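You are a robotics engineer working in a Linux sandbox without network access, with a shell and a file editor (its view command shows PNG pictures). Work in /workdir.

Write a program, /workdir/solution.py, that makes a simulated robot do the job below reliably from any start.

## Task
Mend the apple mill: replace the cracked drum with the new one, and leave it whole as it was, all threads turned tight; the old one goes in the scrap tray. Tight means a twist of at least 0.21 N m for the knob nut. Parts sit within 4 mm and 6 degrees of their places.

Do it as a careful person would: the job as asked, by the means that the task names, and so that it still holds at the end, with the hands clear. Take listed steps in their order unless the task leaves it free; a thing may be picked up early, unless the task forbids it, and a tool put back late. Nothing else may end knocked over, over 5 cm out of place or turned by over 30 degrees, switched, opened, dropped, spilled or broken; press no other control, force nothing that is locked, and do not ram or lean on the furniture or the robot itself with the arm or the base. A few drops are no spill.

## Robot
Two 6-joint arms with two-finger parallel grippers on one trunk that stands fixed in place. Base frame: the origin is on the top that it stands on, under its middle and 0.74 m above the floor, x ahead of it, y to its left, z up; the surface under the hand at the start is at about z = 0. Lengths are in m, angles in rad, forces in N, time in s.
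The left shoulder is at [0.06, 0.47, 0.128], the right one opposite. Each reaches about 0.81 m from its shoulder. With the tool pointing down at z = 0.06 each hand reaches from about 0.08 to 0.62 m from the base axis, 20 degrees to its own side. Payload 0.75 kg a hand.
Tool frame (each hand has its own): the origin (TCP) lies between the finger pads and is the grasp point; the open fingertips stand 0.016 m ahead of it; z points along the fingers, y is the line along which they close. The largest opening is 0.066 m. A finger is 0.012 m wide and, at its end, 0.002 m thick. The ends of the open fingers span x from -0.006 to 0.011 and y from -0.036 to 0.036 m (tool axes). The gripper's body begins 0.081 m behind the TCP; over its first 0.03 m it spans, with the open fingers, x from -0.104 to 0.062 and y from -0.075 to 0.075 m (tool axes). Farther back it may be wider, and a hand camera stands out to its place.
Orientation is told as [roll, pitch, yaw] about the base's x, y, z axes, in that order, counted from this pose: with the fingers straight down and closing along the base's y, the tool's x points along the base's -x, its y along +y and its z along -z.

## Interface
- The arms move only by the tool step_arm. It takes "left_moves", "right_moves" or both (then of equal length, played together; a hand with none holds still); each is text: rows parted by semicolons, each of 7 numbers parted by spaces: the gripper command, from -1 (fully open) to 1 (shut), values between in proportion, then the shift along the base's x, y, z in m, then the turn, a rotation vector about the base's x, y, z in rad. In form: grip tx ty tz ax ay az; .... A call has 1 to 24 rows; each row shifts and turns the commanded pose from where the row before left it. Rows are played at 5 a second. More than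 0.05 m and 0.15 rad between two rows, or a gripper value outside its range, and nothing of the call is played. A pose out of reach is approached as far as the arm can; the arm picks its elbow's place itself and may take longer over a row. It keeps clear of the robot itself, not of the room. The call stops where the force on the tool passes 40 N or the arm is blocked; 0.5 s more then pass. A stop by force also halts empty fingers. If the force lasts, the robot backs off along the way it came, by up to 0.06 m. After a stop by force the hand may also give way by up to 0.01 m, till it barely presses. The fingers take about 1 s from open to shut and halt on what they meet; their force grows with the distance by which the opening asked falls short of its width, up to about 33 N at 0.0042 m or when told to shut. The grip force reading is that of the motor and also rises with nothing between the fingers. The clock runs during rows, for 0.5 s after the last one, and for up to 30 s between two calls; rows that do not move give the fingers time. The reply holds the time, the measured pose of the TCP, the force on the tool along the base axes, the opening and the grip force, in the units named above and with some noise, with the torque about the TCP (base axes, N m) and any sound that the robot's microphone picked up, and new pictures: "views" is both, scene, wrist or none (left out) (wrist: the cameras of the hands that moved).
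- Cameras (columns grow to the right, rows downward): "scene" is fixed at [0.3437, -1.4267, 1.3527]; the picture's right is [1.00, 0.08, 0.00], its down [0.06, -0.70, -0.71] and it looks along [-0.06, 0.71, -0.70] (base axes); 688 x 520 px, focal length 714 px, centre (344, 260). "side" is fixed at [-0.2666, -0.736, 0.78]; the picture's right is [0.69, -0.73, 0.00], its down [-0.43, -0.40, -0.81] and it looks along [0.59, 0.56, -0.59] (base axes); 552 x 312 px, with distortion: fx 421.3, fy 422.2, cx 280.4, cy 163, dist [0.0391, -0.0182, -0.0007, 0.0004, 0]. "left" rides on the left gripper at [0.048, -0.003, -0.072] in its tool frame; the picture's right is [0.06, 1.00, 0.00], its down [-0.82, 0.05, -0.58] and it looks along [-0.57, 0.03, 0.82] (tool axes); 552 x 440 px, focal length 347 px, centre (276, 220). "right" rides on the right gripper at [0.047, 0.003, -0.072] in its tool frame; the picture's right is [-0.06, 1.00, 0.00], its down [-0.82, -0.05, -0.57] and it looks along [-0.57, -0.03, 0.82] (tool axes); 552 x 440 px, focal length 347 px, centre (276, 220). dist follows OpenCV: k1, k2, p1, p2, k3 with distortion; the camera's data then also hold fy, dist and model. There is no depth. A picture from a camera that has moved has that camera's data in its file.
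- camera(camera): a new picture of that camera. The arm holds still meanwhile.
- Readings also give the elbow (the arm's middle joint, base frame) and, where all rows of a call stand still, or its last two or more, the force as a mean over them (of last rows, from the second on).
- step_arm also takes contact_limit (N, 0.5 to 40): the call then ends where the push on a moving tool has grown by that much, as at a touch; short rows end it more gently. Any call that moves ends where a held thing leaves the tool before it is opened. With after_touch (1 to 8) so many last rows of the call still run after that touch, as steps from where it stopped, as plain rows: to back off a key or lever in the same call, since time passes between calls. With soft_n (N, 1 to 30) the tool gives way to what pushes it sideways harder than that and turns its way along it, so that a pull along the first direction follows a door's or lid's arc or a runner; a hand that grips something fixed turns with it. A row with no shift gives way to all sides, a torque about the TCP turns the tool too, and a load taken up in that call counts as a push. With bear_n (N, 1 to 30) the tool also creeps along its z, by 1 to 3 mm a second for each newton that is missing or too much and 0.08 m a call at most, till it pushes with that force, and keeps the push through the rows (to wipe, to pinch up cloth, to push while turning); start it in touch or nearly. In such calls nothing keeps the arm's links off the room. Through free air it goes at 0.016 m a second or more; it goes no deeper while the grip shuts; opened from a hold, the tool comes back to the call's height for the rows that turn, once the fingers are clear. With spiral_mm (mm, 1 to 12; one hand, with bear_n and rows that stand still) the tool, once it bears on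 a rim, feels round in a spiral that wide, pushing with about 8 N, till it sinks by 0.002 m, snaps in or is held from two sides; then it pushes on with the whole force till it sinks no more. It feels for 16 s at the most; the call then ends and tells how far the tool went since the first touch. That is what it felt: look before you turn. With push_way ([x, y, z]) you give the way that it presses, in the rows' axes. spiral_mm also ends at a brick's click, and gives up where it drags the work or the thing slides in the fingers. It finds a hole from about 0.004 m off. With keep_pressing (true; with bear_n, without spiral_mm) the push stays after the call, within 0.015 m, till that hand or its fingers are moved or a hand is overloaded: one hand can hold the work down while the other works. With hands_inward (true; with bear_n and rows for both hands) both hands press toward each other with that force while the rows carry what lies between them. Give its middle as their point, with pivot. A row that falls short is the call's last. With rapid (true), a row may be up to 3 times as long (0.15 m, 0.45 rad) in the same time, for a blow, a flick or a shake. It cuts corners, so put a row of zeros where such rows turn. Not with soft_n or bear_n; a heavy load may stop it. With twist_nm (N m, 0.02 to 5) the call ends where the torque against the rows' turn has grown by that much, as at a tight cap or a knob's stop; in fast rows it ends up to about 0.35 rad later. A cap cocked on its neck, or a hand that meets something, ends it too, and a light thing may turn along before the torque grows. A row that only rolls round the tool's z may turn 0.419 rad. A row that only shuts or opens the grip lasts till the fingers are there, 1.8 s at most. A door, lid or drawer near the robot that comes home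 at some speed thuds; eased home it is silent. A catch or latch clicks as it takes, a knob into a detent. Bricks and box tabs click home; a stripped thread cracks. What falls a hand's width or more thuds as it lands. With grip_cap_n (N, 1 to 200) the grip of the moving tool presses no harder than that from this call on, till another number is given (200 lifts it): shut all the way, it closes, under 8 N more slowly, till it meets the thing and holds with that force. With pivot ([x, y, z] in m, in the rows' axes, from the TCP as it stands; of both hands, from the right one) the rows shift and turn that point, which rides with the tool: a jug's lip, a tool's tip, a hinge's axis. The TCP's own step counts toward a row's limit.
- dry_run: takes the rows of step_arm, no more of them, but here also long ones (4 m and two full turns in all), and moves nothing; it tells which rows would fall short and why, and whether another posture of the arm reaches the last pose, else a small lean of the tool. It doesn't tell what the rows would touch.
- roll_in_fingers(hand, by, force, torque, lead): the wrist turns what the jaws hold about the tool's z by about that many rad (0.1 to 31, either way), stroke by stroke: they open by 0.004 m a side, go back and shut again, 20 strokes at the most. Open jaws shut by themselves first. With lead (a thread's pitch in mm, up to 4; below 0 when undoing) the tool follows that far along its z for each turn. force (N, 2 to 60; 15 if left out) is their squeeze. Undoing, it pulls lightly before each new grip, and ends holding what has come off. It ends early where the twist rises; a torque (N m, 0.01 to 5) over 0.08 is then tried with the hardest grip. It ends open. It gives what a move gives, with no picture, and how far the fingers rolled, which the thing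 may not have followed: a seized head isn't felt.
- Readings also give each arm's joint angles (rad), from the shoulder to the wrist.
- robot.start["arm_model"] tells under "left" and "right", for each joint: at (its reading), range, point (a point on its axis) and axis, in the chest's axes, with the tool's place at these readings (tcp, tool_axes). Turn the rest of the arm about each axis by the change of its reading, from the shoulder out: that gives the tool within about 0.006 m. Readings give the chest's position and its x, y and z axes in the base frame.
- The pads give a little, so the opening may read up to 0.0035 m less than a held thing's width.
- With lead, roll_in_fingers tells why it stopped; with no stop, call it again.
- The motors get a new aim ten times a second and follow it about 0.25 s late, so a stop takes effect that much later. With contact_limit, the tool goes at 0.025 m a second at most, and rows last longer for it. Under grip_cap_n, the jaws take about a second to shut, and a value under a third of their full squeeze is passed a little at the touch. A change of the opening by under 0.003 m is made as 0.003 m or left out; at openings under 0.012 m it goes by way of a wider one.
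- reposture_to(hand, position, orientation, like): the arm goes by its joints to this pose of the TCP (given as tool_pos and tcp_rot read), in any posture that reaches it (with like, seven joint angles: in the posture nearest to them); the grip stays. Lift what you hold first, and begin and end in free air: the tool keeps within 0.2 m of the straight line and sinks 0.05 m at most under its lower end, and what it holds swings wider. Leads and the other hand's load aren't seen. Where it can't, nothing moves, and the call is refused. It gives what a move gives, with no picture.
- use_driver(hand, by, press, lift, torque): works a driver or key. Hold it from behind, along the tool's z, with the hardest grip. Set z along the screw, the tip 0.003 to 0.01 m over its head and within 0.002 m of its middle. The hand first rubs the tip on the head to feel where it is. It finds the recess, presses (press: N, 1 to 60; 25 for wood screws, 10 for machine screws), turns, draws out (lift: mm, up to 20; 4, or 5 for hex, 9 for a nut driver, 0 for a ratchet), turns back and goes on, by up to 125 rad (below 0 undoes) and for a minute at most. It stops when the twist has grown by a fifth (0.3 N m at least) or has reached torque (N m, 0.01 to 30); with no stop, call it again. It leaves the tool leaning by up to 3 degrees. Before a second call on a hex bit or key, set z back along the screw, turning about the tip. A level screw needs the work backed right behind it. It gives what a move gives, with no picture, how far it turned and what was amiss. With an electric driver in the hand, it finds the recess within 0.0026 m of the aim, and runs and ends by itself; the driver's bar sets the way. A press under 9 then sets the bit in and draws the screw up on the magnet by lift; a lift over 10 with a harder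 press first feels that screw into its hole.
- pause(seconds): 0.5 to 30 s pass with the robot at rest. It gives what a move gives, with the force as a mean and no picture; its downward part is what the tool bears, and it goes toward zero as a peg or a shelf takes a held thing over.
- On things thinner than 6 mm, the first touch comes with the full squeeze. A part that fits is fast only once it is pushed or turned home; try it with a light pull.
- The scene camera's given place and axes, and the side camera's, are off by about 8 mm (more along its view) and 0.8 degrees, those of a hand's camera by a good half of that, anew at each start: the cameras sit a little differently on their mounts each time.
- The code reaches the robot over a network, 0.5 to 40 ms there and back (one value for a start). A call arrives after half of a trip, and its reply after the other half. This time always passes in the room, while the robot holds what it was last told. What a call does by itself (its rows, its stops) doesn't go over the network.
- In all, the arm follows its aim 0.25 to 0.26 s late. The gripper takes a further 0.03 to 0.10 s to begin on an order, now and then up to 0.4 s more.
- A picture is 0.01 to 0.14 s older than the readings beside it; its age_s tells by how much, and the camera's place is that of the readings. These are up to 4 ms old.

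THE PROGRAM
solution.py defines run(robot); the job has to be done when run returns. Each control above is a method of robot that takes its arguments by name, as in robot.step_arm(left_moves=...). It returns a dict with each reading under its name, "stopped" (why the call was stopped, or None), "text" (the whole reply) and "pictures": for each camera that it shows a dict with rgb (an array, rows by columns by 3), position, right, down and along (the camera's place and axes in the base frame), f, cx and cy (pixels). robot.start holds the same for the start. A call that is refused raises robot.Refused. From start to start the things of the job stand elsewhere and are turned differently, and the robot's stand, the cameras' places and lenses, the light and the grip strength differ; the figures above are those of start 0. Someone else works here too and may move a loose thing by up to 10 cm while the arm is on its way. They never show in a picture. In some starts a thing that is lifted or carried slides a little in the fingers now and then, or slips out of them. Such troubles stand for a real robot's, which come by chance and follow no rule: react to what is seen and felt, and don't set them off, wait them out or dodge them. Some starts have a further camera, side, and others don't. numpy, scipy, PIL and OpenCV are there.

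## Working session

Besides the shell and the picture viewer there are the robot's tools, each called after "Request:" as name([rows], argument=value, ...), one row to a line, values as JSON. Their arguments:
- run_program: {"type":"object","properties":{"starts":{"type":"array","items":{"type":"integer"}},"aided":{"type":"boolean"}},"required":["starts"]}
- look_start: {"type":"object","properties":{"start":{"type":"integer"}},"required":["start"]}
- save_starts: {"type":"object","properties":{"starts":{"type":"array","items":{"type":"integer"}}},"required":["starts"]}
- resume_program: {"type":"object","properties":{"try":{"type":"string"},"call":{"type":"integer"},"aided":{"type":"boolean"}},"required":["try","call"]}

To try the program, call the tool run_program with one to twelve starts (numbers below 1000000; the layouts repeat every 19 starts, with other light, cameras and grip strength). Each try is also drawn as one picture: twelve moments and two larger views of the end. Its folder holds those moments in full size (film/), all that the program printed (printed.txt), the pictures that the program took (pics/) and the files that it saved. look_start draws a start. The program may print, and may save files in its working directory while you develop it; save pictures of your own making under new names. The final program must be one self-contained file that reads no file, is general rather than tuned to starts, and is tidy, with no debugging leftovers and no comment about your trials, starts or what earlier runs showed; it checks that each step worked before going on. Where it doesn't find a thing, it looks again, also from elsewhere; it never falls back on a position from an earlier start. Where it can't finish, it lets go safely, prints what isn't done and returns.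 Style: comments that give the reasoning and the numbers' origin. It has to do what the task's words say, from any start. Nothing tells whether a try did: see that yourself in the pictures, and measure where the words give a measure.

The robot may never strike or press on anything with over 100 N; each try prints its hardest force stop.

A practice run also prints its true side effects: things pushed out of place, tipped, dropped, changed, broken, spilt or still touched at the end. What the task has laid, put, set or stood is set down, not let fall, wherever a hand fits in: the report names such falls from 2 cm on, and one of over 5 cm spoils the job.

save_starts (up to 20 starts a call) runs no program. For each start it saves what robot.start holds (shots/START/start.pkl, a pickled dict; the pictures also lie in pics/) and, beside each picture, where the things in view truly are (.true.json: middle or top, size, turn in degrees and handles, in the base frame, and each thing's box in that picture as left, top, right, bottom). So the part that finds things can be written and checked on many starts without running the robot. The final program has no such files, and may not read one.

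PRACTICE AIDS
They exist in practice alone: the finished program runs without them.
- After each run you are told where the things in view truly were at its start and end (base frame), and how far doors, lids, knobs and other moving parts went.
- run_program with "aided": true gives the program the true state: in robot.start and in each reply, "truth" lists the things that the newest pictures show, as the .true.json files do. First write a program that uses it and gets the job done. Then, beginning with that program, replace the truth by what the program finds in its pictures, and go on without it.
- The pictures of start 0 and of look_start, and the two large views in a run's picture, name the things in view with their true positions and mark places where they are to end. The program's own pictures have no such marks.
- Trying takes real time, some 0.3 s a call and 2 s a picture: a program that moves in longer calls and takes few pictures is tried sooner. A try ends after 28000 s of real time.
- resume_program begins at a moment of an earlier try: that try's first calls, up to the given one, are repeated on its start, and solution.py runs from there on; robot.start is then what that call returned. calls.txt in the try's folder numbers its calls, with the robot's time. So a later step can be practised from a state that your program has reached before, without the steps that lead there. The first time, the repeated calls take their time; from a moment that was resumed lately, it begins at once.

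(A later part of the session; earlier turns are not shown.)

```bash
cd /workdir && cat src/c_parts.py
```

```text
# ------------------------------------------------------------------ the things
# All poses are in the mill's frame: its origin is on the table under the hopper's
# middle, z is up, and the handwheel is on the -y side.  The sizes were measured by
# fitting these shapes to close pictures; they are good to about 0.3 mm.

AXLE_Z = 90.0
STUDS = (np.array([36.0, 58.0, 0.0]), np.array([-36.0, -58.0, 0.0]))
STUD_TOP = 140.2


def frame_shape():
    solids = [box(74.7, 74.6, (0, 7.3), GREEN)]
    for y in ((-63.8, -52.1), (52.1, 63.8)):
        solids.append(box(52.85, y, (7.3, AXLE_Z), GREEN, [box(6.5, y, (84, AXLE_Z))]))
    for x in ((-52.85, -49.5), (49.5, 52.85)):
        solids.append(box(x, 52.1, (50.8, 77.4), GREEN))
    for x, y in itertools.product((-65.1, 65.1), (-64.1, 64.1)):
        solids.append(rod(Z, (7.3, 9), 3.4, STEEL, at=(x, y, 0), facets=12))
    # Each side wall has a long stud and, opposite it, a short peg.
    for stud in STUDS:
        for at, top, radius in ((stud, STUD_TOP, 4), (stud * (-1, 1, 1), 101.6, 2.6)):
            solids.append(rod(Z, (AXLE_Z, top - 1.2), radius, STEEL, at=at, facets=16))
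            solids.append(rod(Z, (top - 1.2, top), (radius, radius - 1), STEEL, at=at, facets=16))
    return Shape(*solids)


def drum_shape(body, metal, tooth_top):
    """About the middle of its body; the square end is at -y.  Every other row of teeth
    is set off along the axle, so the teeth tell how the square is turned."""
    teeth = [box(1.2, (y - 3, y + 3), (21.8, tooth_top), metal).moved(turned(Y, row * 45))
             for row in range(8) for y in np.arange(-2.5, 3) * 15 + (-3.5 if row % 2 else 2.5)]
    return Shape(rod(Y, 48.4, 22.3, body, facets=32), rod(Y, (-79.4, 68.5), 5.9, metal),
                 box(3.95, (-102.8, -79.4), 3.95, metal), *teeth)


def hopper_shape():
    """About the middle of its underside."""
    inside = Solid(slab((-26, 26), (-40, 40), 7.7), slab((-66, 66), (-40, 40), 55.6))
    holes = [box(26, 40, (0, 7.7))] + [rod(Z, (0, 7.7), 4.7, at=stud, facets=16) for stud in STUDS]
    return Shape(box(51.8, 67.9, (0, 7.7), WOOD, holes),
                 Solid(slab((-31.3, 31.3), (-45.7, 45.7), 7.7), slab((-71.4, 71.4), (-45.7, 45.7), 55.6), WOOD, [inside]))


def wheel_shape():
    """About the middle of its hub; the crank handle hangs below it."""
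    spoke = box((10.9, 41), 2.55, 3.75, RED)
    return Shape(rod(Y, 5.75, 49.9, RED, [rod(Y, 5.75, 40.4, facets=32)], facets=48),
                 box(10.9, 9.8, 10.9, RED, [box(4.45, 9.8, 4.45)]),
                 *(spoke.moved(turned(Y, angle)) for angle in range(0, 360, 90)),
                 rod(Y, (-27.6, -2.55), (8, 5.2), WOOD, at=(0, 0, -27.8), facets=16),
                 rod(Y, (-35.8, -27.6), (6.45, 8), WOOD, at=(0, 0, -27.8), facets=16))


def nut_shape():
    """About its foot.  The head's eight lobes are made of two solids with four each."""
    rim = np.array([apply(turned(Z, lobe + side), (14.4 if side else 16.5) * X)
                    for lobe in range(0, 360, 90) for side in (-22.5, 0, 22.5)])
    half = Solid(rim + 60.3 * Z, rim + 79.8 * Z, BLACK)
    return Shape(rod(Z, (1, 60.3), 8.05, STEEL), half, half.moved(turned(Z, 45)), creases=False)


def stand_shape():
    rails = [box(69.7, y, (4, 36), BROWN, [box(x, y, (29, 36)) for x in ((-46.6, -33.4), (33.4, 46.6))])
             for y in ((-64.3, -54.5), (54.5, 64.3))]
    return Shape(box(75, 69, (0, 4), BROWN), *rails)


FRAME = frame_shape()
HOPPER = hopper_shape()
WHEEL = wheel_shape()
CAP = Shape(box(51.5, 6.85, (0, 28), OCHRE,
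                [box(6.8, 6.85, (0, 6.6))] + [rod(Z, (0, 28), 4.75, at=(x, 0, 0), facets=16) for x in (-36, 36)]))
RING = Shape(rod(Y, 5.85, 12, OCHRE, [rod(Y, 5.85, 6.7)]))
NUT = nut_shape()
OLD_DRUM, NEW_DRUM = drum_shape(BROWN, RUST, 22.6), drum_shape(WOOD, STEEL, 25)
STAND = stand_shape()
# The tray's edges are rounded, so only its silhouette is sharp.
TRAY = Shape(Solid(slab((-47, 47), (-112, 112), 0), slab((-50, 50), (-115, 115), 25), RED, [box(45, 110, (4, 25))]),
             creases=False)
BLOCK = Shape(box(50, 37, (0, 18), BROWN, [box(34, (-33.9, -21.2), (4, 18)), box(7, (7.3, 32.2), (14.6, 18))]))
LEAFLET = Shape(Solid(slab((-210, 210), (-95, -92), 0), slab((-210, 210), (51, 54), 263), PAPER))
# What the robot has on the table, in its own frame: a mast that leans back, and each
# arm's foot with a case behind it.
ROBOT = Shape(rod(Z, (0, 45), 44, STEEL), rod(Z, (45, 100), 34, BLACK),
              rod(Z, (0, 560), 25, BLACK).moved(pose(70 * Z) @ turned(Y, -16)),
              *(solid for y in (-470, 470) for solid in (rod(Z, (0, 20), 105, BLACK, at=(60, y, 0), facets=8),
                                                         rod(Z, (20, 110), 60, BLACK, at=(60, y, 0), facets=8),
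                                                         box((-130, -20), (y - 55, y + 55), (0, 70), BLACK))))


def fingers(opening, back=-24.0):
    """The two fingers in the tool's frame, from their tips to `back`."""
    share = (15.8 - back) / 39.2
    x = (-1.4 - 13.7 * share, 8.6 + 7.8 * share)
    sides = ((opening / 2 + 0.15, opening / 2 + 1.65), (opening / 2 + 0.15 + 3.7 * share, opening / 2 + 1.65 + 17.1 * share))
    return Shape(*(Solid(slab((-1.4, 8.6), np.multiply(sides[0], s), 15.8), slab(x, np.multiply(sides[1], s), back), BLACK)
                   for s in (-1, 1)), creases=False)


@cache
def hand_solids(opening):
    """The whole hand: the fingers, the body as the task gives it, and the two cameras' cases."""
    return (*fingers(opening, -81).solids, box((-104, 62), 75, (-111, -81)), box((-125, 62), 75, (-200, -111)),
            box((32, 64), 20, (-95, -62)))


# ------------------------------------------------------------------ how they are handled

DOWN = np.diag([-1.0, 1.0, -1.0])   # the tool's axes with the fingers straight down


def above(place, heading=0):
    """The tool pointing down; at heading 0 it closes along y, with its camera on the -x side."""
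    return pose(place) @ turned(Z, heading) @ pose(rotation=DOWN)


def turns(axis, step, end=360, start=0):
    return [turned(axis, angle) for angle in np.arange(start, end, step)]


@dataclass(eq=False)
class Grasp:
    tool: np.ndarray    # its pose in the part's frame
    width: float        # what the opening reads with the part between the fingers
    opening: float      # of the fingers as they come and go
    cost: float = 0.0   # if it is only a second choice


def grasps(tools, leans, pinch, *details):
    """Ways to put the tool's point `pinch` where one of `tools` is, with the camera on either
    side, leaning about the line along which the fingers close."""
    return [Grasp(tool @ side @ turned(Y, lean) @ pose(np.negative(pinch)), *details)
            for tool in tools for side in turns(Z, 180) for lean in leans]


@dataclass(eq=False)
class Kind:
    shape: Shape
    downs: tuple = (-Z,)        # what may point down on the table: first as wanted, then each a quarter turn farther off
    spins: tuple = (SAME,)      # turns that leave it so alike that only a close look tells
    twins: tuple = (SAME,)      # turns that change nothing
    alikes: tuple = (SAME,)     # turns that no look tells, though it is to go back the way it was
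    ways: tuple = ()            # to grasp it
    axis: tuple = (0, 0, 0)     # along which it may slide and about which it may roll
    telltale: Shape = None      # the small piece that tells its ends apart, where that matters

    @cached_property
    def grasps(self):
        """Those of its ways in which the open hand keeps off the part itself."""
        return [grasp for grasp in self.ways
                if min(solid.outside(apply(inv(grasp.tool), self.shape.skin[0])).min() for solid in hand_solids(grasp.opening)) > 1]

    @cached_property
    def rests(self):
        upright = [pose(rotation=turn(swing(unit(down), -Z) if unit(down)[2] < 0.99 else np.pi * Y)) for down in self.downs]
        return [shifted(t, -apply(t, self.shape.corners)[:, 2].min() * Z) for t in upright]

    def tilt(self, where, down):
        """The turn that makes `down` point down; a roll about the axis does not count."""
        down = unit(down)
        if any(self.axis):
            across = np.eye(3) - np.outer(self.axis, self.axis)
            down = down - across @ down + np.linalg.norm(across @ down) * unit(across @ -where[2, :3])
        return swing(where[:3, :3] @ down, -Z)

    def levelled(self, where):
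        """A pose without the errors that measuring gives a lying part: a tilt of up to 8 degrees on the
        table and of 4 on something else, and some mm of height."""
        tilt = min((self.tilt(where, down) for down in self.downs), key=np.linalg.norm)
        level = pivoted(where, apply(where, self.shape.middle), tilt)
        height = apply(level, self.shape.corners)[:, 2].min()
        if np.linalg.norm(tilt) > (8 if height < 3.5 else 4) * DEG:
            return where
        return shifted(level, -height * Z) if height < 3.5 else level


# Grasps that lean by 45 degrees or more are for a part that has fallen over: it is taken
# leaning one way and set down leaning the other, which gives it a quarter turn.  The other
# grasps of a fallen part serve to get it out of a narrow place first.
# The pads' middle lies 2.5 mm off the TCP, and the fingertips 16 mm ahead of it.
PADS, TIPS = (2.5, 0, 0), (3.3, 0, 12)
LEANS = (0, -15, 15, -30, 30)

# The nut is held on two lobes a side, with the fingertips 4 mm below its head: lower, they
# would brush the hopper.  Fallen, it lies on head and foot, and is taken by the sleeve.
NUT_GRIP = 72.0
NUT_KIND = Kind(NUT, downs=(-Z, np.array([0.917, 0.38, -0.12]), Z), twins=turns(Z, 45), spins=turns(Z, 11.25, 45), axis=Z,
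                ways=grasps([above(NUT_GRIP * Z, heading) for heading in np.arange(22.5, 180, 45)], [0], (0, 0, 0), 30.5, 46)
                + grasps([above(38 * Z, heading) for heading in np.arange(0, 180, 22.5)], (-60, 60, -90, 90, -120, 120), (3.3, 0, 10), 15.5, 32)
                + grasps([above(48 * Z, heading) for heading in np.arange(0, 180, 22.5)], (-60, 60, -90, 90, -120, 120), (3.3, 0, 13), 15.5, 26, 5))
# The hopper is too wide for the fingers, so it is taken by one of its two upright walls.
# Fallen, it lies on the rims of plate and funnel, or upside down; its plate then gives a hold.
HOPPER_KIND = Kind(HOPPER, downs=(-Z, 2.84 * X - Z, -2.84 * X - Z, 2.16 * Y + Z, Z - 2.16 * Y, Z), alikes=turns(Z, 180),
                   ways=grasps([above((0, y, 48)) for y in (-42.85, 42.85)], (*LEANS, -45, 45, -60, 60), PADS, 5.3, 26)
                   + grasps([side @ pose((x, 57, 3.85)) @ turned(X, 90) for side in turns(Z, 180) for x in (-15, 15)],
                            (0, -45, 45), TIPS, 7.5, 24, 5)
                   + grasps([pose((x, y, 6)) for x in (-10, 10) for y in (-53.95, 53.95)], (0, -55, 55), TIPS, 27.7, 42, 5))
# The wheel is taken by its rim, with its middle so far off the tool's axis that the camera
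# sees both ends of the rim.  Fallen, it lies on hub or handle, and a finger goes between two spokes.
WHEEL_KIND = Kind(WHEEL, downs=(-Z, X - Z, -X - Z, X + Z, Z - X, Y, np.array([0, -0.92, 0.39])), spins=turns(Y, 15), axis=Y,
                  ways=grasps([roll @ above((0, 0, 0)) for roll in turns(Y, 15)], [0], (-12.4, 0, 46.3), 11.5, 36)
                  + grasps([roll @ above((45.2, 0, 0), 90) for roll in turns(Y, 90, start=45)], (-50, 50, -90, 90, -130, 130), TIPS, 9.5, 24))
# The ring is taken by the fingertips, leaning so that the camera looks into its bore; in a narrow place, by its faces.
RING_KIND = Kind(RING, downs=(-Z, Y), twins=[flip @ roll for flip in turns(Z, 180) for roll in turns(Y, 15)], axis=Y,
                 ways=grasps([roll @ above((0, 0, 0), 90) for roll in turns(Y, 15)], (-20, -30, -55, -72, -90), (-1, 0, 11), 22.7, 38)
                 + grasps([roll @ above((0, 0, 0)) for roll in turns(Y, 15)], [0], (3.3, 0, 7.5), 11.5, 24, 10))
# A cap is taken at its stud, where the drum leaves room for a finger to go deep.
# One that lies on its side can only be stood on its end, and from there be laid upright.
CAP_KIND = Kind(CAP, downs=(-Z, -X, X, Y, -Y, Z), alikes=turns(Z, 180),
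                ways=grasps([above((32, 0, 14))], range(-90, 91, 15), TIPS, 13.7, 27)
                + grasps([above((-32, 0, 14)), pose((32, 0, 14)), pose((-32, 0, 14))], range(-90, 91, 15), TIPS, 13.7, 27, 10)
                + grasps([side @ pose((x, -1.5, 14)) @ turned(X, -90) for side in turns(Z, 180) for x in (-32, 0, 32)],
                         range(-45, 46, 15), TIPS, 27.7, 44))
# With its teeth a drum is a prism of sixteen faces, and lies still only on one of them.
DRUM_FACES = turns(Y, 22.5, start=11.25)
OLD_DRUM_KIND = Kind(OLD_DRUM, twins=turns(Y, 90), spins=[flip @ roll for flip in turns(Z, 180) for roll in turns(Y, 15, 90)], axis=Y,
                     ways=grasps([roll @ above((0, -4, 0), 90) for roll in DRUM_FACES], LEANS, (2.5, 0, 9), 46, 60)
                     + grasps([roll @ above((0, y, 0), 90) for roll in DRUM_FACES for y in (-34, 26)], LEANS, TIPS, 46, 56, 10))
NEW_DRUM_KIND = replace(OLD_DRUM_KIND, shape=NEW_DRUM, telltale=Shape(rod(Y, (-79.4, -68.5), 5.9, STEEL), NEW_DRUM.solids[2]))
```

```bash
cd /workdir && cat src/d_arm.py
```

```text
# ------------------------------------------------------------------ the arms

UPPER_ARM, ELBOW_OFFSET, FOREARM, WRIST = 300.0, 59.55, 300.0, 199.7   # from the arm model
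JOINT_LIMITS = np.array([(-3.0, 3.0), (-1.75, 1.18), (0.32, 3.05), (-3.0, 3.0), (0.2, 2.15), (-3.0, 3.0)])
# The elbow reads 0.2 when the arm is straight; the robot follows well only from 13 degrees more.
# Folded farther than the other limit, the arm brings the hand against its own foot.
LEAST_BEND, MOST_BEND = 0.42, 2.6
# Fitted to slow moves both ways, in rad: how far each joint sags behind its aim for each
# metre of the lever that the arm's weight has on it, and how far the aim must lead before
# friction lets it move, without load and for each metre of that lever.
SAG = np.array([0, 55.0, 36.0, 70.0, 30.0, 0]) / 1000
DRAG = np.array([2.0, 4.7, 2.0, 2.7, 2.9, 2.4]) / 1000
DRAG_BY_LOAD = np.array([0, 28.0, 13.0, 0, 30.0, 0]) / 1000
WIDEST = 66.0
# The doubt about an arm before it has looked: where its base stands in the mill's frame,
# the zero of each joint, and the camera's seat on the hand.
ARM_DOUBT = np.r_[[20.0] * 3, 1 * DEG, 1 * DEG, 4 * DEG, [3 * DEG] * 6, [4.0] * 3, [0.4 * DEG] * 3]
# What those terms leave unexplained at the tool.
ARM_SCATTER = spread(0.7, 0.25)


class Trouble(Exception):
    """A step that did not work."""


class Stopped(Trouble):
    """A move that the robot ended early."""


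def slopes(function, x, step=1e-5):
    """The matrix that tells how a pose changes with the numbers it depends on."""
    here = function(x)
    return np.array([change_to(function(x + step * e), here) / step for e in np.eye(len(x))]).T


def finger_shadow(view, tool, opening):
    """The pixels that the hand's own fingers cover."""
    mask = np.zeros(view.blind.shape, np.uint8)
    for finger, border in zip(fingers(opening).solids, (-999, 999)):
        corners = view.project(apply(tool, finger.corners))[0]
        tip, inner_tip, outer, inner = corners[[2, 0, 6, 4]]
        # Behind the tapered part each finger has a square heel.
        heel = tip + 1.45 * (outer - tip)
        edge = [corners[1], tip, heel, heel + (border, 0), (heel[0] + border, 999), inner_tip + 4 * (inner - inner_tip), inner_tip]
        cv2.fillPoly(mask, [np.int32(np.round(edge))], 1)
    return cv2.dilate(mask, np.ones((7, 7), np.uint8)) > 0


class Arm:
    """One arm.  Its readings are off by degrees, so it learns its own errors from what
    its camera sees, and is always told where the tool is truly to go."""

    def __init__(self, robot, name):
        self.robot, self.name = robot, name
        self.side = 1 if name == "left" else -1
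        self.shoulder = (np.array(robot.start["arm_model"][name]["point"][1]) + robot.start["chest position"]) * 1000
        self.grip, self.held = -1.0, None
        self.read(robot.start)
        self.aim, self.bias = self.q, np.zeros(6)
        view = View(robot.start["pictures"][name])
        self.first_mount, self.tint, self.mount_mark = inv(self.forward(self.q)) @ view.camera, view.table_tint(), None
        self.begin(SAME)

    def begin(self, base):
        """Forgets what it has learnt, and takes the robot to stand at about this pose."""
        self.first_base, self.local, self.marks = base, SAME, []
        self.errors, self.errors_cov = np.zeros(18), np.diag(ARM_DOUBT ** 2)

    # -- kinematics

    def forward(self, q):
        """The tool's pose in the robot's own reckoning."""
        about_z = -self.side * Z
        upper = turn(about_z * q[0]) @ turn(Y * q[1])
        fore = upper @ turn(Y * q[2])
        hand = fore @ turn(about_z * q[3]) @ turn(Y * q[4]) @ turn(about_z * q[5])
        return pose(self.shoulder + upper @ (ELBOW_OFFSET, 0, UPPER_ARM) + fore[:, 2] * FOREARM + hand[:, 2] * WRIST, hand)

    def links(self, q):
        """The places of the elbow and the wrist, and the joints' axes."""
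        about_z = -self.side * Z
        upper = turn(about_z * q[0]) @ turn(Y * q[1])
        fore = upper @ turn(Y * q[2])
        bent = fore @ turn(about_z * q[3]) @ turn(Y * q[4])
        elbow = self.shoulder + upper @ (ELBOW_OFFSET, 0, UPPER_ARM)
        return elbow, elbow + fore[:, 2] * FOREARM, np.array([about_z, upper[:, 1], upper[:, 1], fore @ about_z, bent[:, 1], bent[:, 2]])

    def inverse(self, tool):
        """Elbow-up joint angles for a pose; past full reach the arm is just stretched."""
        wrist = tool[:3, 3] - WRIST * tool[:3, 2] - self.shoulder
        upper, span = np.hypot(UPPER_ARM, ELBOW_OFFSET), np.linalg.norm(wrist)
        bend = np.arccos(np.clip((span ** 2 - upper ** 2 - FOREARM ** 2) / (2 * upper * FOREARM), -1, 1))
        kink, heading = np.arctan2(ELBOW_OFFSET, UPPER_ARM), np.arctan2(wrist[1], wrist[0])
        lift = np.arccos(wrist[2] / span) - np.arctan2(FOREARM * np.sin(bend), upper + FOREARM * np.cos(bend)) - kink
        hand = (turn(Z * heading) @ turn(Y * (lift + bend + kink))).T @ tool[:3, :3]
        roll = -self.side * np.arctan2(hand[2, 1], -hand[2, 0])
        return np.array([-self.side * heading, lift, bend + kink, -self.side * np.arctan2(hand[1, 2], hand[0, 2]),
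                         np.arccos(np.clip(hand[2, 2], -1, 1)), roll])

    @property
    def base(self):
        return self.local @ nudged(self.first_base, self.errors[:6])

    @property
    def mount(self):
        return nudged(self.first_mount, self.errors[12:])

    @property
    def tool(self):
        return self.tool_at(self.q)

    def tool_at(self, q):
        return self.base @ self.forward(q + self.errors[6:12])

    def joints_for(self, tool):
        return wrapped(self.inverse(inv(self.base) @ tool) - self.errors[6:12])

    @staticmethod
    def allowed(q):
        return bool(((q > JOINT_LIMITS[:, 0]) & (q < JOINT_LIMITS[:, 1])).all())

    def effort(self, tool):
        """How awkward a pose is: nothing with the elbow well bent, the tool upright and the
        wrist far from its stops; infinite out of reach."""
        if tool[2, 2] > -0.3:
            return np.inf
        q = self.joints_for(tool)
        if not self.allowed(q) or not LEAST_BEND < q[2] < MOST_BEND or abs(q[5]) > 2.9:
            return np.inf
        awkward = ((1.2 - q[2]) / 0.35, (q[2] - 2.3) / 0.3, np.arccos(min(-tool[2, 2], 1)) / (25 * DEG),
                   (abs(q[3]) - 1.4) / 0.3, (0.6 - q[4]) / 0.12, (abs(q[5]) - 2.4) / 0.4)
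        return float((np.maximum(awkward, 0) ** 2).sum())

    def within_reach(self, tool):
        """The pose, leaning outward or inward as far as it takes to reach it.  It leans about what the
        hand holds, so that this stays where it was meant to be."""
        pivot = (tool @ self.held.pose if self.held else tool)[:3, 3]
        across = unit(np.cross(pivot - apply(self.base, self.shoulder), Z))
        for lean in sorted(range(-20, 50), key=abs):
            leaning = pivoted(tool, pivot, across * lean * DEG)
            q = self.joints_for(leaning)
            if q[2] > LEAST_BEND + 0.08 and JOINT_LIMITS[4, 0] + 0.05 < q[4] < JOINT_LIMITS[4, 1] - 0.05:
                break
        return leaning

    # -- learning its errors

    def camera_for(self, q, errors):
        return nudged(self.first_base, errors[:6]) @ self.forward(q + errors[6:12]) @ nudged(self.first_mount, errors[12:])

    def place_camera(self, view):
        """Gives one of its views the camera's pose, and the doubt about it, as known by now."""
        tool = self.tool_at(view.joints)
        by_errors = slopes(lambda errors: self.camera_for(view.joints, errors), self.errors)
        view.camera = tool @ self.mount
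        view.doubt = by_errors @ self.errors_cov @ by_errors.T + carried(ARM_SCATTER, tool, view.camera)

    def look(self):
        self.play([self.aim], views="wrist")
        view = View(self.reply["pictures"][self.name], self.tint)
        view.joints = self.q
        self.place_camera(view)
        view.blind = finger_shadow(view, self.tool, self.opening)
        return view

    def seat_camera(self):
        """The fingers show in every picture, which tells how the camera sits on the hand."""
        view = View(self.reply["pictures"][self.name], self.tint)
        view.camera, view.doubt = self.first_mount, np.diag(ARM_DOUBT[12:] ** 2)
        cov, found = locate(view, fingers(self.opening), SAME, view.doubt_at(SAME)).alone()
        cov = carried(cov + spread(0.2, 0.4), SAME, self.first_mount)
        self.mount_mark = inv(found) @ self.first_mount, np.linalg.inv(np.linalg.cholesky(cov))
        self.fit()

    def learn(self, view, seen):
        """Takes in a sighting of the mill, which truly stands at the origin."""
        seen_cov, found = seen.alone()
        scatter = carried(ARM_SCATTER, self.tool_at(view.joints), SAME)
        # Sightings from one posture err alike, so a new one takes the place of its nearest.
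        gaps = [np.linalg.norm(q - view.joints) for q, _, _ in self.marks]
        if gaps and (min(gaps) < 0.04 or len(gaps) >= 30):
            del self.marks[np.argmin(gaps)]
        self.marks.append((view.joints, inv(view.camera) @ found, np.linalg.inv(np.linalg.cholesky(seen_cov + scatter))))
        self.fit()
        # The rest of the misfit belongs to this posture, and holds for moves near it.
        rest = change_to(SAME, self.camera_for(view.joints, self.errors) @ self.marks[-1][1])
        self.local = nudged(SAME, scatter @ np.linalg.solve(seen_cov + scatter, rest))
        self.place_camera(view)

    def fit(self):
        def misfits(errors):
            rows = [errors / ARM_DOUBT]
            if self.mount_mark:
                rows.append(self.mount_mark[1] @ change_to(nudged(self.first_mount, errors[12:]), self.mount_mark[0]))
            for q, mill, scale in self.marks:
                row = scale @ change_to(self.camera_for(q, errors) @ mill, SAME)
                # A sighting that is far out counts less.
                rows.append(row / (1 + row @ row / 25) ** 0.25)
            return np.concatenate(rows)

        result = least_squares(misfits, self.errors, x_scale=ARM_DOUBT, max_nfev=12 if len(self.marks) < 6 else 3)
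        self.errors, self.errors_cov = result.x, np.linalg.inv(result.jac.T @ result.jac)

    # -- moving

    def read(self, reply):
        def get(key):
            return np.array(reply[f"{self.name}_{key}"])
        # The tool's pose is read more finely than the joints are, so it refines them.
        told = pose(get("tool_pos") * 1000, Rotation.from_euler("xyz", get("tcp_rot")).as_matrix() @ DOWN)
        q = np.delete(get("joint angles"), 2)
        fine = np.repeat([1 / 0.05, 1 / 0.0005], 3)
        rows = slopes(self.forward, q) * fine[:, None]
        self.q = q + np.linalg.solve(rows.T @ rows + np.eye(6) / 0.001 ** 2, rows.T @ (fine * change_to(told, self.forward(q))))
        self.opening, self.squeeze = float(get("opening")) * 1000, float(get("finger_force"))
        self.force, self.torque, self.reply = get("ft_force"), get("wrist_torque"), reply

    def call(self, method, **arguments):
        try:
            reply = getattr(self.robot, method)(**arguments)
        except self.robot.Refused as refusal:
            raise Trouble(f"{method} was refused: {refusal}") from None
        self.read(reply)
        return reply

    def anchor(self):
        """Rows count from the commanded pose, which is not told at the start; this sets it."""
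        self.aim, self.bias = self.q + self.friction(self.q)[0] - self.bias, np.zeros(6)
        aim = self.forward(self.aim)
        self.call("reposture_to", hand=self.name, position=list(aim[:3, 3] / 1000),
                  orientation=list(Rotation.from_matrix(aim[:3, :3] @ DOWN).as_euler("xyz")),
                  like=list(np.insert(self.q, 2, 0)))

    def play(self, aims, **options):
        """Sends a row for each set of joint aims."""
        for first in range(0, len(aims), 24):
            rows = []
            for aim in aims[first:first + 24]:
                change = change_to(self.forward(aim), self.forward(self.aim))
                rows.append(" ".join(f"{v:.7f}" for v in (self.grip, *change[:3] / 1000, *change[3:])))
                self.aim = aim
            reply = self.call("step_arm", **{f"{self.name}_moves": "; ".join(rows)}, **options)
            stopped = reply["stopped"] or ("out of reach" if "out of reach" in reply["text"] else None)
            if stopped:
                # A stop moves the commanded pose to the measured one, from which the arm would sag.
                self.anchor()
            if self.has_dropped():
                raise Trouble(f"the {self.held.name} has slipped out of the fingers")
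            if stopped:
                raise Stopped(f"the {self.name} arm stopped: {stopped}")

    def has_dropped(self):
        return self.held and self.opening < 0.5 * self.held.grasp.width

    def friction(self, q):
        """The middle and the half width of the band in which each joint's aim may lead it
        without moving it."""
        elbow, wrist, axes = self.links(q)
        hand = wrist + 110 * axes[5]
        arms = [0 * X, (elbow + hand) / 2 - self.shoulder, hand - elbow, hand - wrist, hand - wrist, 0 * X]
        lever_arm = (np.cross(arms, -Z) * axes).sum(1) / 1000
        return self.bias - SAG * lever_arm, DRAG + DRAG_BY_LOAD * abs(lever_arm)

    def follow(self, path, speed, free=True, **options):
        """Runs through joint angles at `speed` mm a row, each joint's aim leading it by
        what friction takes, so that the tool keeps to the path."""
        if self.allowed(self.q) and not self.allowed(path[-1]):
            raise Trouble(f"the {self.name} arm does not reach so far")
        path = np.array([self.q, *path])
        tools = [self.forward(q) for q in path]
        steps = [change_to(b, a) for a, b in zip(tools, tools[1:])]
        travel = np.cumsum([0] + [max(np.linalg.norm(s[:3]), 230 * np.linalg.norm(s[3:]), 1e-6) for s in steps])
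        # Fast moves begin and end gently.
        rows = int(np.ceil(travel[-1] / speed)) + (3 if speed > 8 else 0)
        pace = np.minimum(np.minimum(np.arange(rows) + 1, rows - np.arange(rows)), 3 if speed > 8 else 1)
        marks = np.cumsum(pace) / pace.sum() * travel[-1]
        middle, band = self.friction(self.q)
        at, side, aims = self.q, np.clip((self.aim - middle - self.q) / band, -1, 1), []
        driven = np.zeros(6, bool)
        for q in np.array([np.interp(marks, travel, joint) for joint in path.T]).T:
            # The band is known to about 2 mrad, so it is not crossed for less than that.
            moves = (abs(q - at) > 0.0015) | ((q - at) * side > 0) & (abs(side) > 0.6)
            side, at, driven = np.where(moves, np.sign(q - at), side), np.where(moves, q, at), driven | moves
            middle, band = self.friction(q)
            aims.append(at + middle + side * band)
        self.play(aims, **options)
        if free:
            # The true command wanders off the one sent by some tenths of a mm a call.
            self.bias = self.bias + np.where(driven, 0.7, 0.3) * np.clip(at - self.q, -0.015, 0.015)

    def line(self, goal, start=None):
        """Joint angles along the straight way between two poses; the wrist rolls evenly."""
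        start = self.tool if start is None else start
        change = np.r_[goal[:3, 3] - start[:3, 3], swing(start[:3, 2], goal[:3, 2])]
        rolls = self.joints_for(start)[5], self.joints_for(goal)[5]
        steps = max(np.linalg.norm(change[:3]) / 6, np.linalg.norm(change[3:]) / 0.05, abs(rolls[1] - rolls[0]) / 0.1)
        return [np.r_[self.joints_for(nudged(start, change * share))[:5], np.interp(share, (0, 1), rolls)]
                for share in np.linspace(0, 1, 2 + int(steps))[1:]]

    def slide(self, goal, speed=6.0, free=True):
        self.follow(self.line(goal), speed, free)

    def settle(self, goal, way, within, point=(0, 0, 16), tries=5):
        """Brings a point of the tool to within so many mm of the line that runs through its goal
        along `way`.  A joint at rest sticks and then jumps, so each try backs off 4 mm
        and comes in moving."""
        for attempt in range(tries):
            miss = change_to(goal @ pose(point), self.tool @ pose(point))
            along = miss[:3] @ way
            near = np.linalg.norm(miss[:3] - along * way) < within and abs(along) < 1.5 and np.linalg.norm(miss[3:]) < 0.8 * DEG
            if near or attempt > 1 and along > 3:
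                return
            self.follow([self.joints_for(shifted(goal, -4 * way)), self.joints_for(goal)], 2)

    def open_to(self, opening, **options):
        self.grip = float(np.clip(1 - 2 * opening / WIDEST, -1, 1))
        self.play([self.aim], **options)
```

```bash
cd /workdir && cat src/e_bench.py
```

```text
# ------------------------------------------------------------------ the bench, and planning on it

HOVER = 50.0    # how far back from a grasp the hand waits to look
# Someone may move a loose thing unseen, so the hands cross the table above the tallest part on it:
# the wheel on its rim.
CROSSING = 120.0
RAKE = 60.0     # how far a part is dragged to get it out of a narrow place
PATIENCE = 60   # troubles after which the job is given up; a search that fails takes minutes and counts for many


@dataclass(eq=False)
class Thing:
    name: str
    kind: Kind
    pose: np.ndarray = None     # in the mill's frame, or while it is held in the tool's; None till found
    place: "Place" = None       # what it sits in; None on the bare table
    places: list = field(default_factory=list)  # that it has been in or on its way to
    holder: Arm = None
    grasp: Grasp = None
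    gripped: np.ndarray = None  # its pose in the tool's frame when it was taken, or last slid
    spot: np.ndarray = None     # on the table, where it was last to be set down
    tried: list = field(default_factory=list)   # the grasps that have gone wrong since it last arrived somewhere
    sure: bool = True           # has a close look told which way round it is?
    lost: bool = False
    faint: bool = False         # was it missed by a look although it was there?
    tight: bool = False

    @property
    def where(self):
        return self.pose if self.holder is None else self.holder.tool @ self.pose

    def place_at(self, where):
        return next((place for place in reversed(self.places) if place.holds(where)), None)


@dataclass(eq=False)
class Place:
    host: Thing                 # None for the bare table
    poses: list                 # that a part may take there, in the host's frame
    length: float = 0.0         # of the way from the part's first touch to such a pose
    way: tuple = (0, 0, -1)     # along which it goes in, in the host's frame
    tip: tuple = None           # the part's point that has to meet a hole or a stud, if any has to
    push: float = 2.0           # how far past the pose it is pushed to be sure that it is home
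    turning: bool = True        # has the part to turn as the host turns?
    lean: float = 35.0          # how far the tool may lean there, in degrees
    play: float = 4.0           # how far beside its way a part is still in it
    costs: list = None          # of the poses, where some are better than others

    @property
    def slid(self):
        """How far the host has slid along the way in.  The drum has play along its axle, and
        what goes on the axle is to end where it was in the mill, wherever the drum is."""
        host = self.host
        return (host.pose - host.place.seat)[:3, 3] @ self.way if host and host.place and not host.holder else 0.0

    @property
    def depth(self):
        return self.length - self.slid

    @property
    def origin(self):
        return SAME if self.host is None else self.host.pose @ pose(np.multiply(self.way, -self.slid))

    @property
    def inward(self):
        return self.origin[:3, :3] @ self.way

    @property
    def seat(self):
        return self.origin @ self.poses[0]

    def holds(self, where):
        """Is a part with this pose in the place, or on its way into it?"""
        off = np.array([(self.origin @ local - where)[:3, 3] for local in self.poses])
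        along = off @ self.inward
        return bool(((along > -6) & (along < self.depth) & (np.linalg.norm(np.cross(off, self.inward), axis=1) < self.play)).any())

    def ends(self, tool):
        """The tool's poses with the part home, and where it first touches."""
        return tool, shifted(tool, -self.depth * self.inward)

    def effort(self, arm, tool):
        return max(map(arm.effort, self.ends(tool))) if -tool[2, 2] > np.cos(self.lean * DEG) else np.inf


TABLE_TOP = Place(None, [], lean=72)


@dataclass
class Move:
    place: Place
    arm: Arm
    grasp: Grasp
    local: np.ndarray   # the part's pose in the place
    twin: np.ndarray    # the turn, of those that change nothing, with which it goes there


class Blocked(Trouble):
    """A part that no hand can get at, and the other one that is in the way, if one is."""

    def __init__(self, thing, by=None):
        super().__init__(f"the {by.name} is in the way to the {thing.name}" if by else f"no hand gets at the {thing.name}")
        self.by = by


def joined(things):
    """One shape made of several things that stand fast together."""
    return Shape(*(solid.moved(thing.pose) for thing in things for solid in thing.kind.shape.solids))


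def looking(target, distance, heading, slant, aside=0):
    """The tool's pose from which its camera sees a point, `slant` degrees off straight down, in
    the upper half of the picture, which the fingers leave free, and `aside` degrees off its middle."""
    view = pose(target) @ turned(Z, heading) @ turned(Y, -slant) @ pose(distance * Z)
    return view @ turned(X, aside) @ turned(Y, 20) @ pose(rotation=DOWN) @ pose((-47.6, 0, 71.7))


def hand_corners(opening):
    return np.vstack([solid.corners for solid in hand_solids(round(opening))])


def lowest_point(arm, tool):
    """The height of the hand or of its load, whichever is lower."""
    load = apply(arm.held.pose, arm.held.kind.shape.corners) if arm.held else np.zeros((0, 3))
    return apply(tool, np.vstack([hand_corners(arm.opening), load]))[:, 2].min()


class Bench:
    """What is known of the things on the table, and how the arms get about among them."""

    def __init__(self, robot):
        self.robot, self.patience = robot, PATIENCE
        self.arms = [Arm(robot, name) for name in ("left", "right")]
        self.trunk = Thing("robot", Kind(ROBOT), SAME)
        self.frame = Thing("mill", Kind(FRAME), SAME)
        self.tray = Thing("scrap tray", Kind(TRAY))
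        self.leaflet = Thing("leaflet", Kind(LEAFLET))
        self.stand = Thing("drum stand", Kind(STAND))
        self.block = Thing("slotted block", Kind(BLOCK))
        self.new_drum = Thing("new drum", NEW_DRUM_KIND)

        def fitted(name, kind, host, where, length, **details):
            place = Place(host, [where], length, **details)
            return Thing(name, kind, place.seat, place, [place])

        # The lengths are from where a stud's top, the axle's end or a wall's edge is first met.
        self.old_drum = fitted("cracked drum", OLD_DRUM_KIND, self.frame, pose(AXLE_Z * Z), 25)
        self.caps = [fitted("bearing cap", CAP_KIND, self.frame, side @ pose((0, STUDS[0][1], AXLE_Z)), STUD_TOP - AXLE_Z,
                            tip=(36, 0, 0)) for side in turns(Z, 180)]
        self.ring = fitted("spacer ring", RING_KIND, self.old_drum, pose(-72.6 * Y), 36,
                           way=Y, tip=(0, 5.85, 0), push=0.5, turning=False)
        self.wheel = fitted("handwheel", WHEEL_KIND, self.old_drum, pose(-91.2 * Y), 21.5, way=Y, tip=(0, 9.8, 0), push=0.5)
        self.hopper = fitted("hopper", HOPPER_KIND, self.frame, pose(118 * Z), STUD_TOP - 118, tip=(0, 0, 0))
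        self.nuts = [fitted("knob nut", NUT_KIND, self.frame, pose(stud + 126 * Z), STUD_TOP - 126, tip=(0, 0, 0), lean=5)
                     for stud in STUDS]
        self.parts = [self.old_drum, *self.caps, self.ring, self.wheel, self.hopper, *self.nuts]
        self.loose = [self.tray, self.leaflet, self.stand, self.block, self.new_drum]
        self.scrap = Place(self.tray, [pose(27.5 * Z) @ side @ pose(17 * Y) @ roll for side in turns(Z, 180) for roll in DRUM_FACES[:4]],
                           21, play=32)
        self.shunned = np.zeros((0, 3))     # spots on the table that did not look bare, or have proved bad

    def bodies(self, but=()):
        return [(thing.kind.shape, thing.where) for thing in (self.trunk, self.frame, *self.parts, *self.loose)
                if thing.pose is not None and thing not in but]

    def in_mill(self, thing):
        return thing is self.frame or bool(thing and thing.place and self.in_mill(thing.place.host))

    # -- room

    def obstacles(self, but=()):
        return np.vstack([apply(where, shape.skin[0]) for shape, where in self.bodies(but)])

    @staticmethod
    def clearance(points, arm, tool, opening, load=None):
        """About how near the hand, its load and the forearm come to the points and to the table."""
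        groups = [(hand_solids(round(opening)), hand_corners(opening), tool)]
        if load:
            groups.append((load.kind.shape.solids, load.kind.shape.corners, tool @ load.pose))
        least = 40.0
        for solids, corners, where in groups:
            local = apply(inv(where), points)
            local = local[((local > corners.min(0) - 30) & (local < corners.max(0) + 30)).all(1)]
            least = min(least, apply(where, corners)[:, 2].min(), *(solid.outside(local).min(initial=40) for solid in solids))
        # The forearm with its motors is about 90 mm thick.
        elbow, wrist = apply(arm.base, arm.links(arm.joints_for(tool) + arm.errors[6:12])[:2])
        high = points[points[:, 2] > min(elbow[2], wrist[2]) - 85] - elbow
        along = np.clip(high @ (wrist - elbow) / FOREARM ** 2, 0, 1)
        return min(least, np.linalg.norm(high - np.outer(along, wrist - elbow), axis=1).min(initial=85) - 45)

    def shun(self, thing, where):
        thing.spot, self.shunned = None, np.vstack([self.shunned, apply(where, thing.kind.shape.skin[0])])

    def free_table(self, thing, rest):
        """A few spots with room round them, near the mill, and for each arm within easy reach."""
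        # The wheel needs the space before it to come off and go on.
        points = np.vstack([self.obstacles([thing]), WHEEL.skin[0] + (0, -130, AXLE_Z), self.shunned])
        spots = apply(self.trunk.pose, np.mgrid[40:521:15, -450:451:15, 0:1].reshape(3, -1).T)

        def cells(at):
            return tuple(np.moveaxis(np.clip(at[..., :2] / 4 + 250.5, 0, 499).astype(int), -1, 0))

        bare = np.ones((500, 500), np.uint8)
        bare[cells(points[points[:, 2] < 330])] = 0
        distance = 4 * cv2.distanceTransform(bare, cv2.DIST_L2, 5)
        ways = [yaw @ rest for yaw in turns(Z, 45)]
        room = np.array([distance[cells(spots[:, None] + apply(way, thing.kind.shape.skin[0][::9]))].min(1) for way in ways]).T
        # The open fingers need 45 mm beside a thing; more makes every grasp possible.
        cost = np.where(room < 25, np.inf, (np.maximum(75 - room, 0) / 15) ** 2) + (spots ** 2).sum(1, keepdims=True) / 200 ** 2
        chosen = set()
        for arm in self.arms:
            span = np.linalg.norm((spots - apply(arm.base, arm.shoulder))[:, :2], axis=1)
            left = cost.min(1) + np.isinf(cost).mean(1) * 2 + (np.maximum(abs(span - 370) - 110, 0) / 30) ** 2
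            for _ in range(5):
                best = left.argmin()
                chosen.update((best, way) for way in np.flatnonzero(np.isfinite(cost[best])))
                left[np.linalg.norm(spots - spots[best], axis=1) < 80] = np.inf
        return replace(TABLE_TOP, poses=[pose(spots[k]) @ ways[way] for k, way in chosen], costs=[cost[k] for k in chosen])

    # -- choosing how to take a thing and where to put it

    def choose(self, thing, place, points, onward=(), gap=0.5):
        """The move into a place that has the least effort and the most room among the points, `gap` at least, and
        after which a move to one of the `onward` places is open, if any are named; None if no arm can do it."""
        origin, host = thing.place or TABLE_TOP, place.origin
        source = thing.where if thing.holder or thing.place else thing.kind.levelled(thing.pose)

        def crowding(arm, grasp, where, at):
            tool = where @ grasp.tool
            room = min(self.clearance(points, arm, arm.within_reach(tool @ pose(-HOVER * Z)), WIDEST),
                       *(self.clearance(points, arm, end, grasp.opening) for end in at.ends(tool)))
            # A part sits in the hand up to 2 mm off the plan, which is not to make that plan fail.
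            return np.inf if room < (gap - 2 if thing.holder else gap) else (max(14 - room, 0) / 4) ** 2

        @cache
        def crowding_at_source(arm, grasp):
            return 0 if thing.holder else crowding(arm, grasp, source, origin)

        @cache
        def leads_on(i):
            there = replace(thing, pose=host @ place.poses[i], place=None, holder=None, tried=[])
            return not onward or any(self.choose(there, better, points) for better in onward)

        if thing.holder:
            holds = [(0, thing.holder, replace(thing.grasp, tool=inv(thing.pose)))]
        else:
            holds = [(origin.effort(arm, source @ grasp.tool) + grasp.cost + 3 * thing.tried.count(grasp), arm, grasp)
                     for arm in self.arms for grasp in thing.kind.grasps if thing.tried.count(grasp) < 2]
        moves = []
        for cost, arm, grasp in (hold for hold in holds if np.isfinite(hold[0])):
            roll, twins = arm.joints_for(source @ grasp.tool)[5], thing.kind.twins
            if place.host is None and place.poses:
                # The table's poses face every way, so the twin with the most upright tool is enough.
                twins = [min(twins, key=lambda twin: round((place.poses[0] @ twin @ grasp.tool)[2, 2], 2))]
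            for (i, local), twin in itertools.product(enumerate(place.poses), twins):
                tool = host @ local @ twin @ grasp.tool
                total = cost + place.effort(arm, tool) + (0 if place.costs is None else place.costs[i])
                if np.isfinite(total):
                    moves.append((total + 0.15 * abs(arm.joints_for(tool)[5] - roll), i, Move(place, arm, grasp, local, twin)))
        # Room takes long to work out, so that is done only for moves that may still be the best.
        least, best = np.inf, None
        for total, i, move in sorted(moves, key=lambda item: item[0]):
            if total < least and (total := total + crowding_at_source(move.arm, move.grasp)) < least:
                total += crowding(move.arm, move.grasp, host @ move.local @ move.twin, place)
                if total < least and leads_on(i):
                    least, best = total, move
        return best

    def plan(self, thing, place):
        """The next move toward a place: straight there if it can be; else to the table for a new grip, as
        nearly upright as can be, and best so that a better move can follow.  A part that
        cannot be made out in the fingers needs a new grip in any case."""
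        points = self.obstacles([thing])
        targets = [place] if place.host and not thing.lost else []
        targets += [self.free_table(thing, rest) for rest in thing.kind.rests]
        for foresight, (k, target) in itertools.product((True, False), enumerate(targets)):
            if move := self.choose(thing, target, points, targets[:k] if foresight else ()):
                return move
        for other in (*self.parts, self.new_drum):
            if not (other is thing or other.place or thing.holder):
                points = self.obstacles([thing, other])
                if any(self.choose(thing, target, points) for target in targets):
                    self.shun(other, other.pose)
                    raise Blocked(thing, other)
        # Last, the soft arm may brush a neighbour, with a few newtons.
        for target in targets:
            if move := self.choose(thing, target, self.obstacles([thing]), gap=-2.5):
                return move
        if thing.holder or thing.tried:
            thing.sure, thing.tried = bool(thing.holder), []
            raise Trouble(f"no arm can take the {thing.name} where it is to go")
        raise Blocked(thing)

    def raking(self, thing):
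        """The arm, the pose of its shut fingers and the way with which a part is best dragged out of a narrow
        place.  The fingertips go behind it, or else press on its top."""
        points, skin = self.obstacles([thing]), apply(thing.pose, thing.kind.shape.skin[0])
        chart, both, options = cKDTree(points[:, :2]), np.vstack([points, skin]), []
        ways = sorted((heading[:3, 0] for heading in turns(Z, 30)),
                      key=lambda way: -sum(chart.query((skin + share * RAKE * way)[:, :2])[0].min() for share in (0.3, 0.6, 1)))
        for rank, way in enumerate(ways[:4]):
            beside = abs(np.cross(skin - skin.mean(0), way)[:, 2])
            back, *tops = (skin[(skin @ toward - 0.3 * beside).argmax()] for toward in (Z / 4 - way, Z - way / 20, Z + way / 20))
            for tip, press in ((back - 6 * way - 6 * Z, 0), *((top - 3 * Z, 8) for top in tops)):
                for arm, heading, lean in itertools.product(self.arms, range(0, 360, 45), range(-50, 51, 25)):
                    tool = above(tip, heading) @ turned(Y, lean) @ pose((-3.6, 0, -15.8))
                    end, hover = shifted(tool, RAKE * way), tool @ pose(-HOVER * Z)
                    if np.isfinite(cost := max(map(arm.effort, (tool, end, hover)))):
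                        room = min(self.clearance(both, arm, shifted(tool, press * Z), 0), self.clearance(points, arm, end, 0),
                                   self.clearance(both, arm, hover, WIDEST))
                        if room > 0:
                            options.append((cost + rank + press + max(4 - room, 0), arm, tool, way))
        if not options:
            raise Trouble(f"no fingertip gets at the {thing.name}")
        return min(options, key=lambda option: option[0])[1:]

    # -- getting there

    def route(self, arm, goal):
        """The lowest clear way up, across and down, as three lists of joint angles; None if there is none."""
        points, start = self.obstacles([arm.held]), arm.tool

        def room(tool):
            return self.clearance(points, arm, tool, arm.opening, arm.held)

        # A fast move keeps 20 mm off everything, but its ends may lie in narrow places.
        ends = [(end, min(room(end), 5) - 2) for end in (start, goal)]

        def clear(path):
            for q in path[::-2]:
                tool = arm.tool_at(q)
                needed = min(least + 0.2 * np.linalg.norm(change_to(tool, end) * (1, 1, 0, 0, 0, 80)) for end, least in ends)
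                if not arm.allowed(q) or room(tool) < min(needed, 20):
                    return False
            return True

        def raised(end, height):
            if height < end[2, 3] + 1:
                return end
            q, roll = arm.joints_for(arm.within_reach(shifted(end, (height - end[2, 3]) * Z))), arm.joints_for(end)[5]
            # The hand keeps its heading on the way only as long as the wrist keeps off its stop.
            return arm.tool_at(np.r_[q[:5], np.clip(roll + wrapped(q[5] - roll), -2.95, 2.95)])

        far = np.linalg.norm((goal - start)[:2, 3]) > 60
        lowest = max(end[2, 3] + far * max(CROSSING - lowest_point(arm, end), 0) for end in (start, goal))
        # The way round the mast draws the arm in, or swings it to one side.
        detours = [np.zeros(6), np.array([0, -0.4, 0.4, 0, 0, 0]), *np.outer((0.3, -0.3, 0.6, -0.6), np.eye(6)[0])]
        for detour, height in itertools.product(detours, np.arange(lowest, max(lowest + 1, 400), 20)):
            up, over = raised(start, height), raised(goal, height)
            first, last = arm.joints_for(up), arm.joints_for(over)
            shares = np.linspace(0, 1, 3 + int(np.linalg.norm((last - first) * (50, 50, 30, 20, 20, 10)) + 100 * abs(detour).max()))
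            across = [first + share * (last - first) + detour * np.sqrt(2 * min(share, 1 - share)) for share in shares]
            down = arm.line(goal, over)
            if clear(across) and clear(down):
                return arm.line(up), across, down
        return None

    def travel(self, arm, goal):
        """Takes a hand to a pose some way off, after the other one has made room."""
        for other in self.arms:
            if other is not arm:
                self.rest(other)
        self.go(arm, goal)

    def go(self, arm, goal):
        legs = self.route(arm, goal)
        if not legs:
            if arm.held:
                # The next plan then takes the part to some other spot on the table, for a new grip.
                arm.held.lost = True
                self.shun(arm.held, goal @ arm.held.pose)
            raise Trouble(f"the {arm.name} arm has no clear way")
        for leg, speed in zip(legs, (10, 18, 12) if arm.held else (16, 27, 16)):
            if abs(np.array(leg) - arm.q).max() > 0.01:
                arm.follow(leg, speed)
        arm.local = SAME
        arm.anchor()

    def aside(self, arm):
        """Out on an arm's own side, higher than anything on the table."""
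        return self.trunk.pose @ above((300, arm.side * 500, 330))

    def rest(self, arm):
        if apart(arm.tool, self.aside(arm))[0] > 60:
            self.go(arm, self.aside(arm))
```

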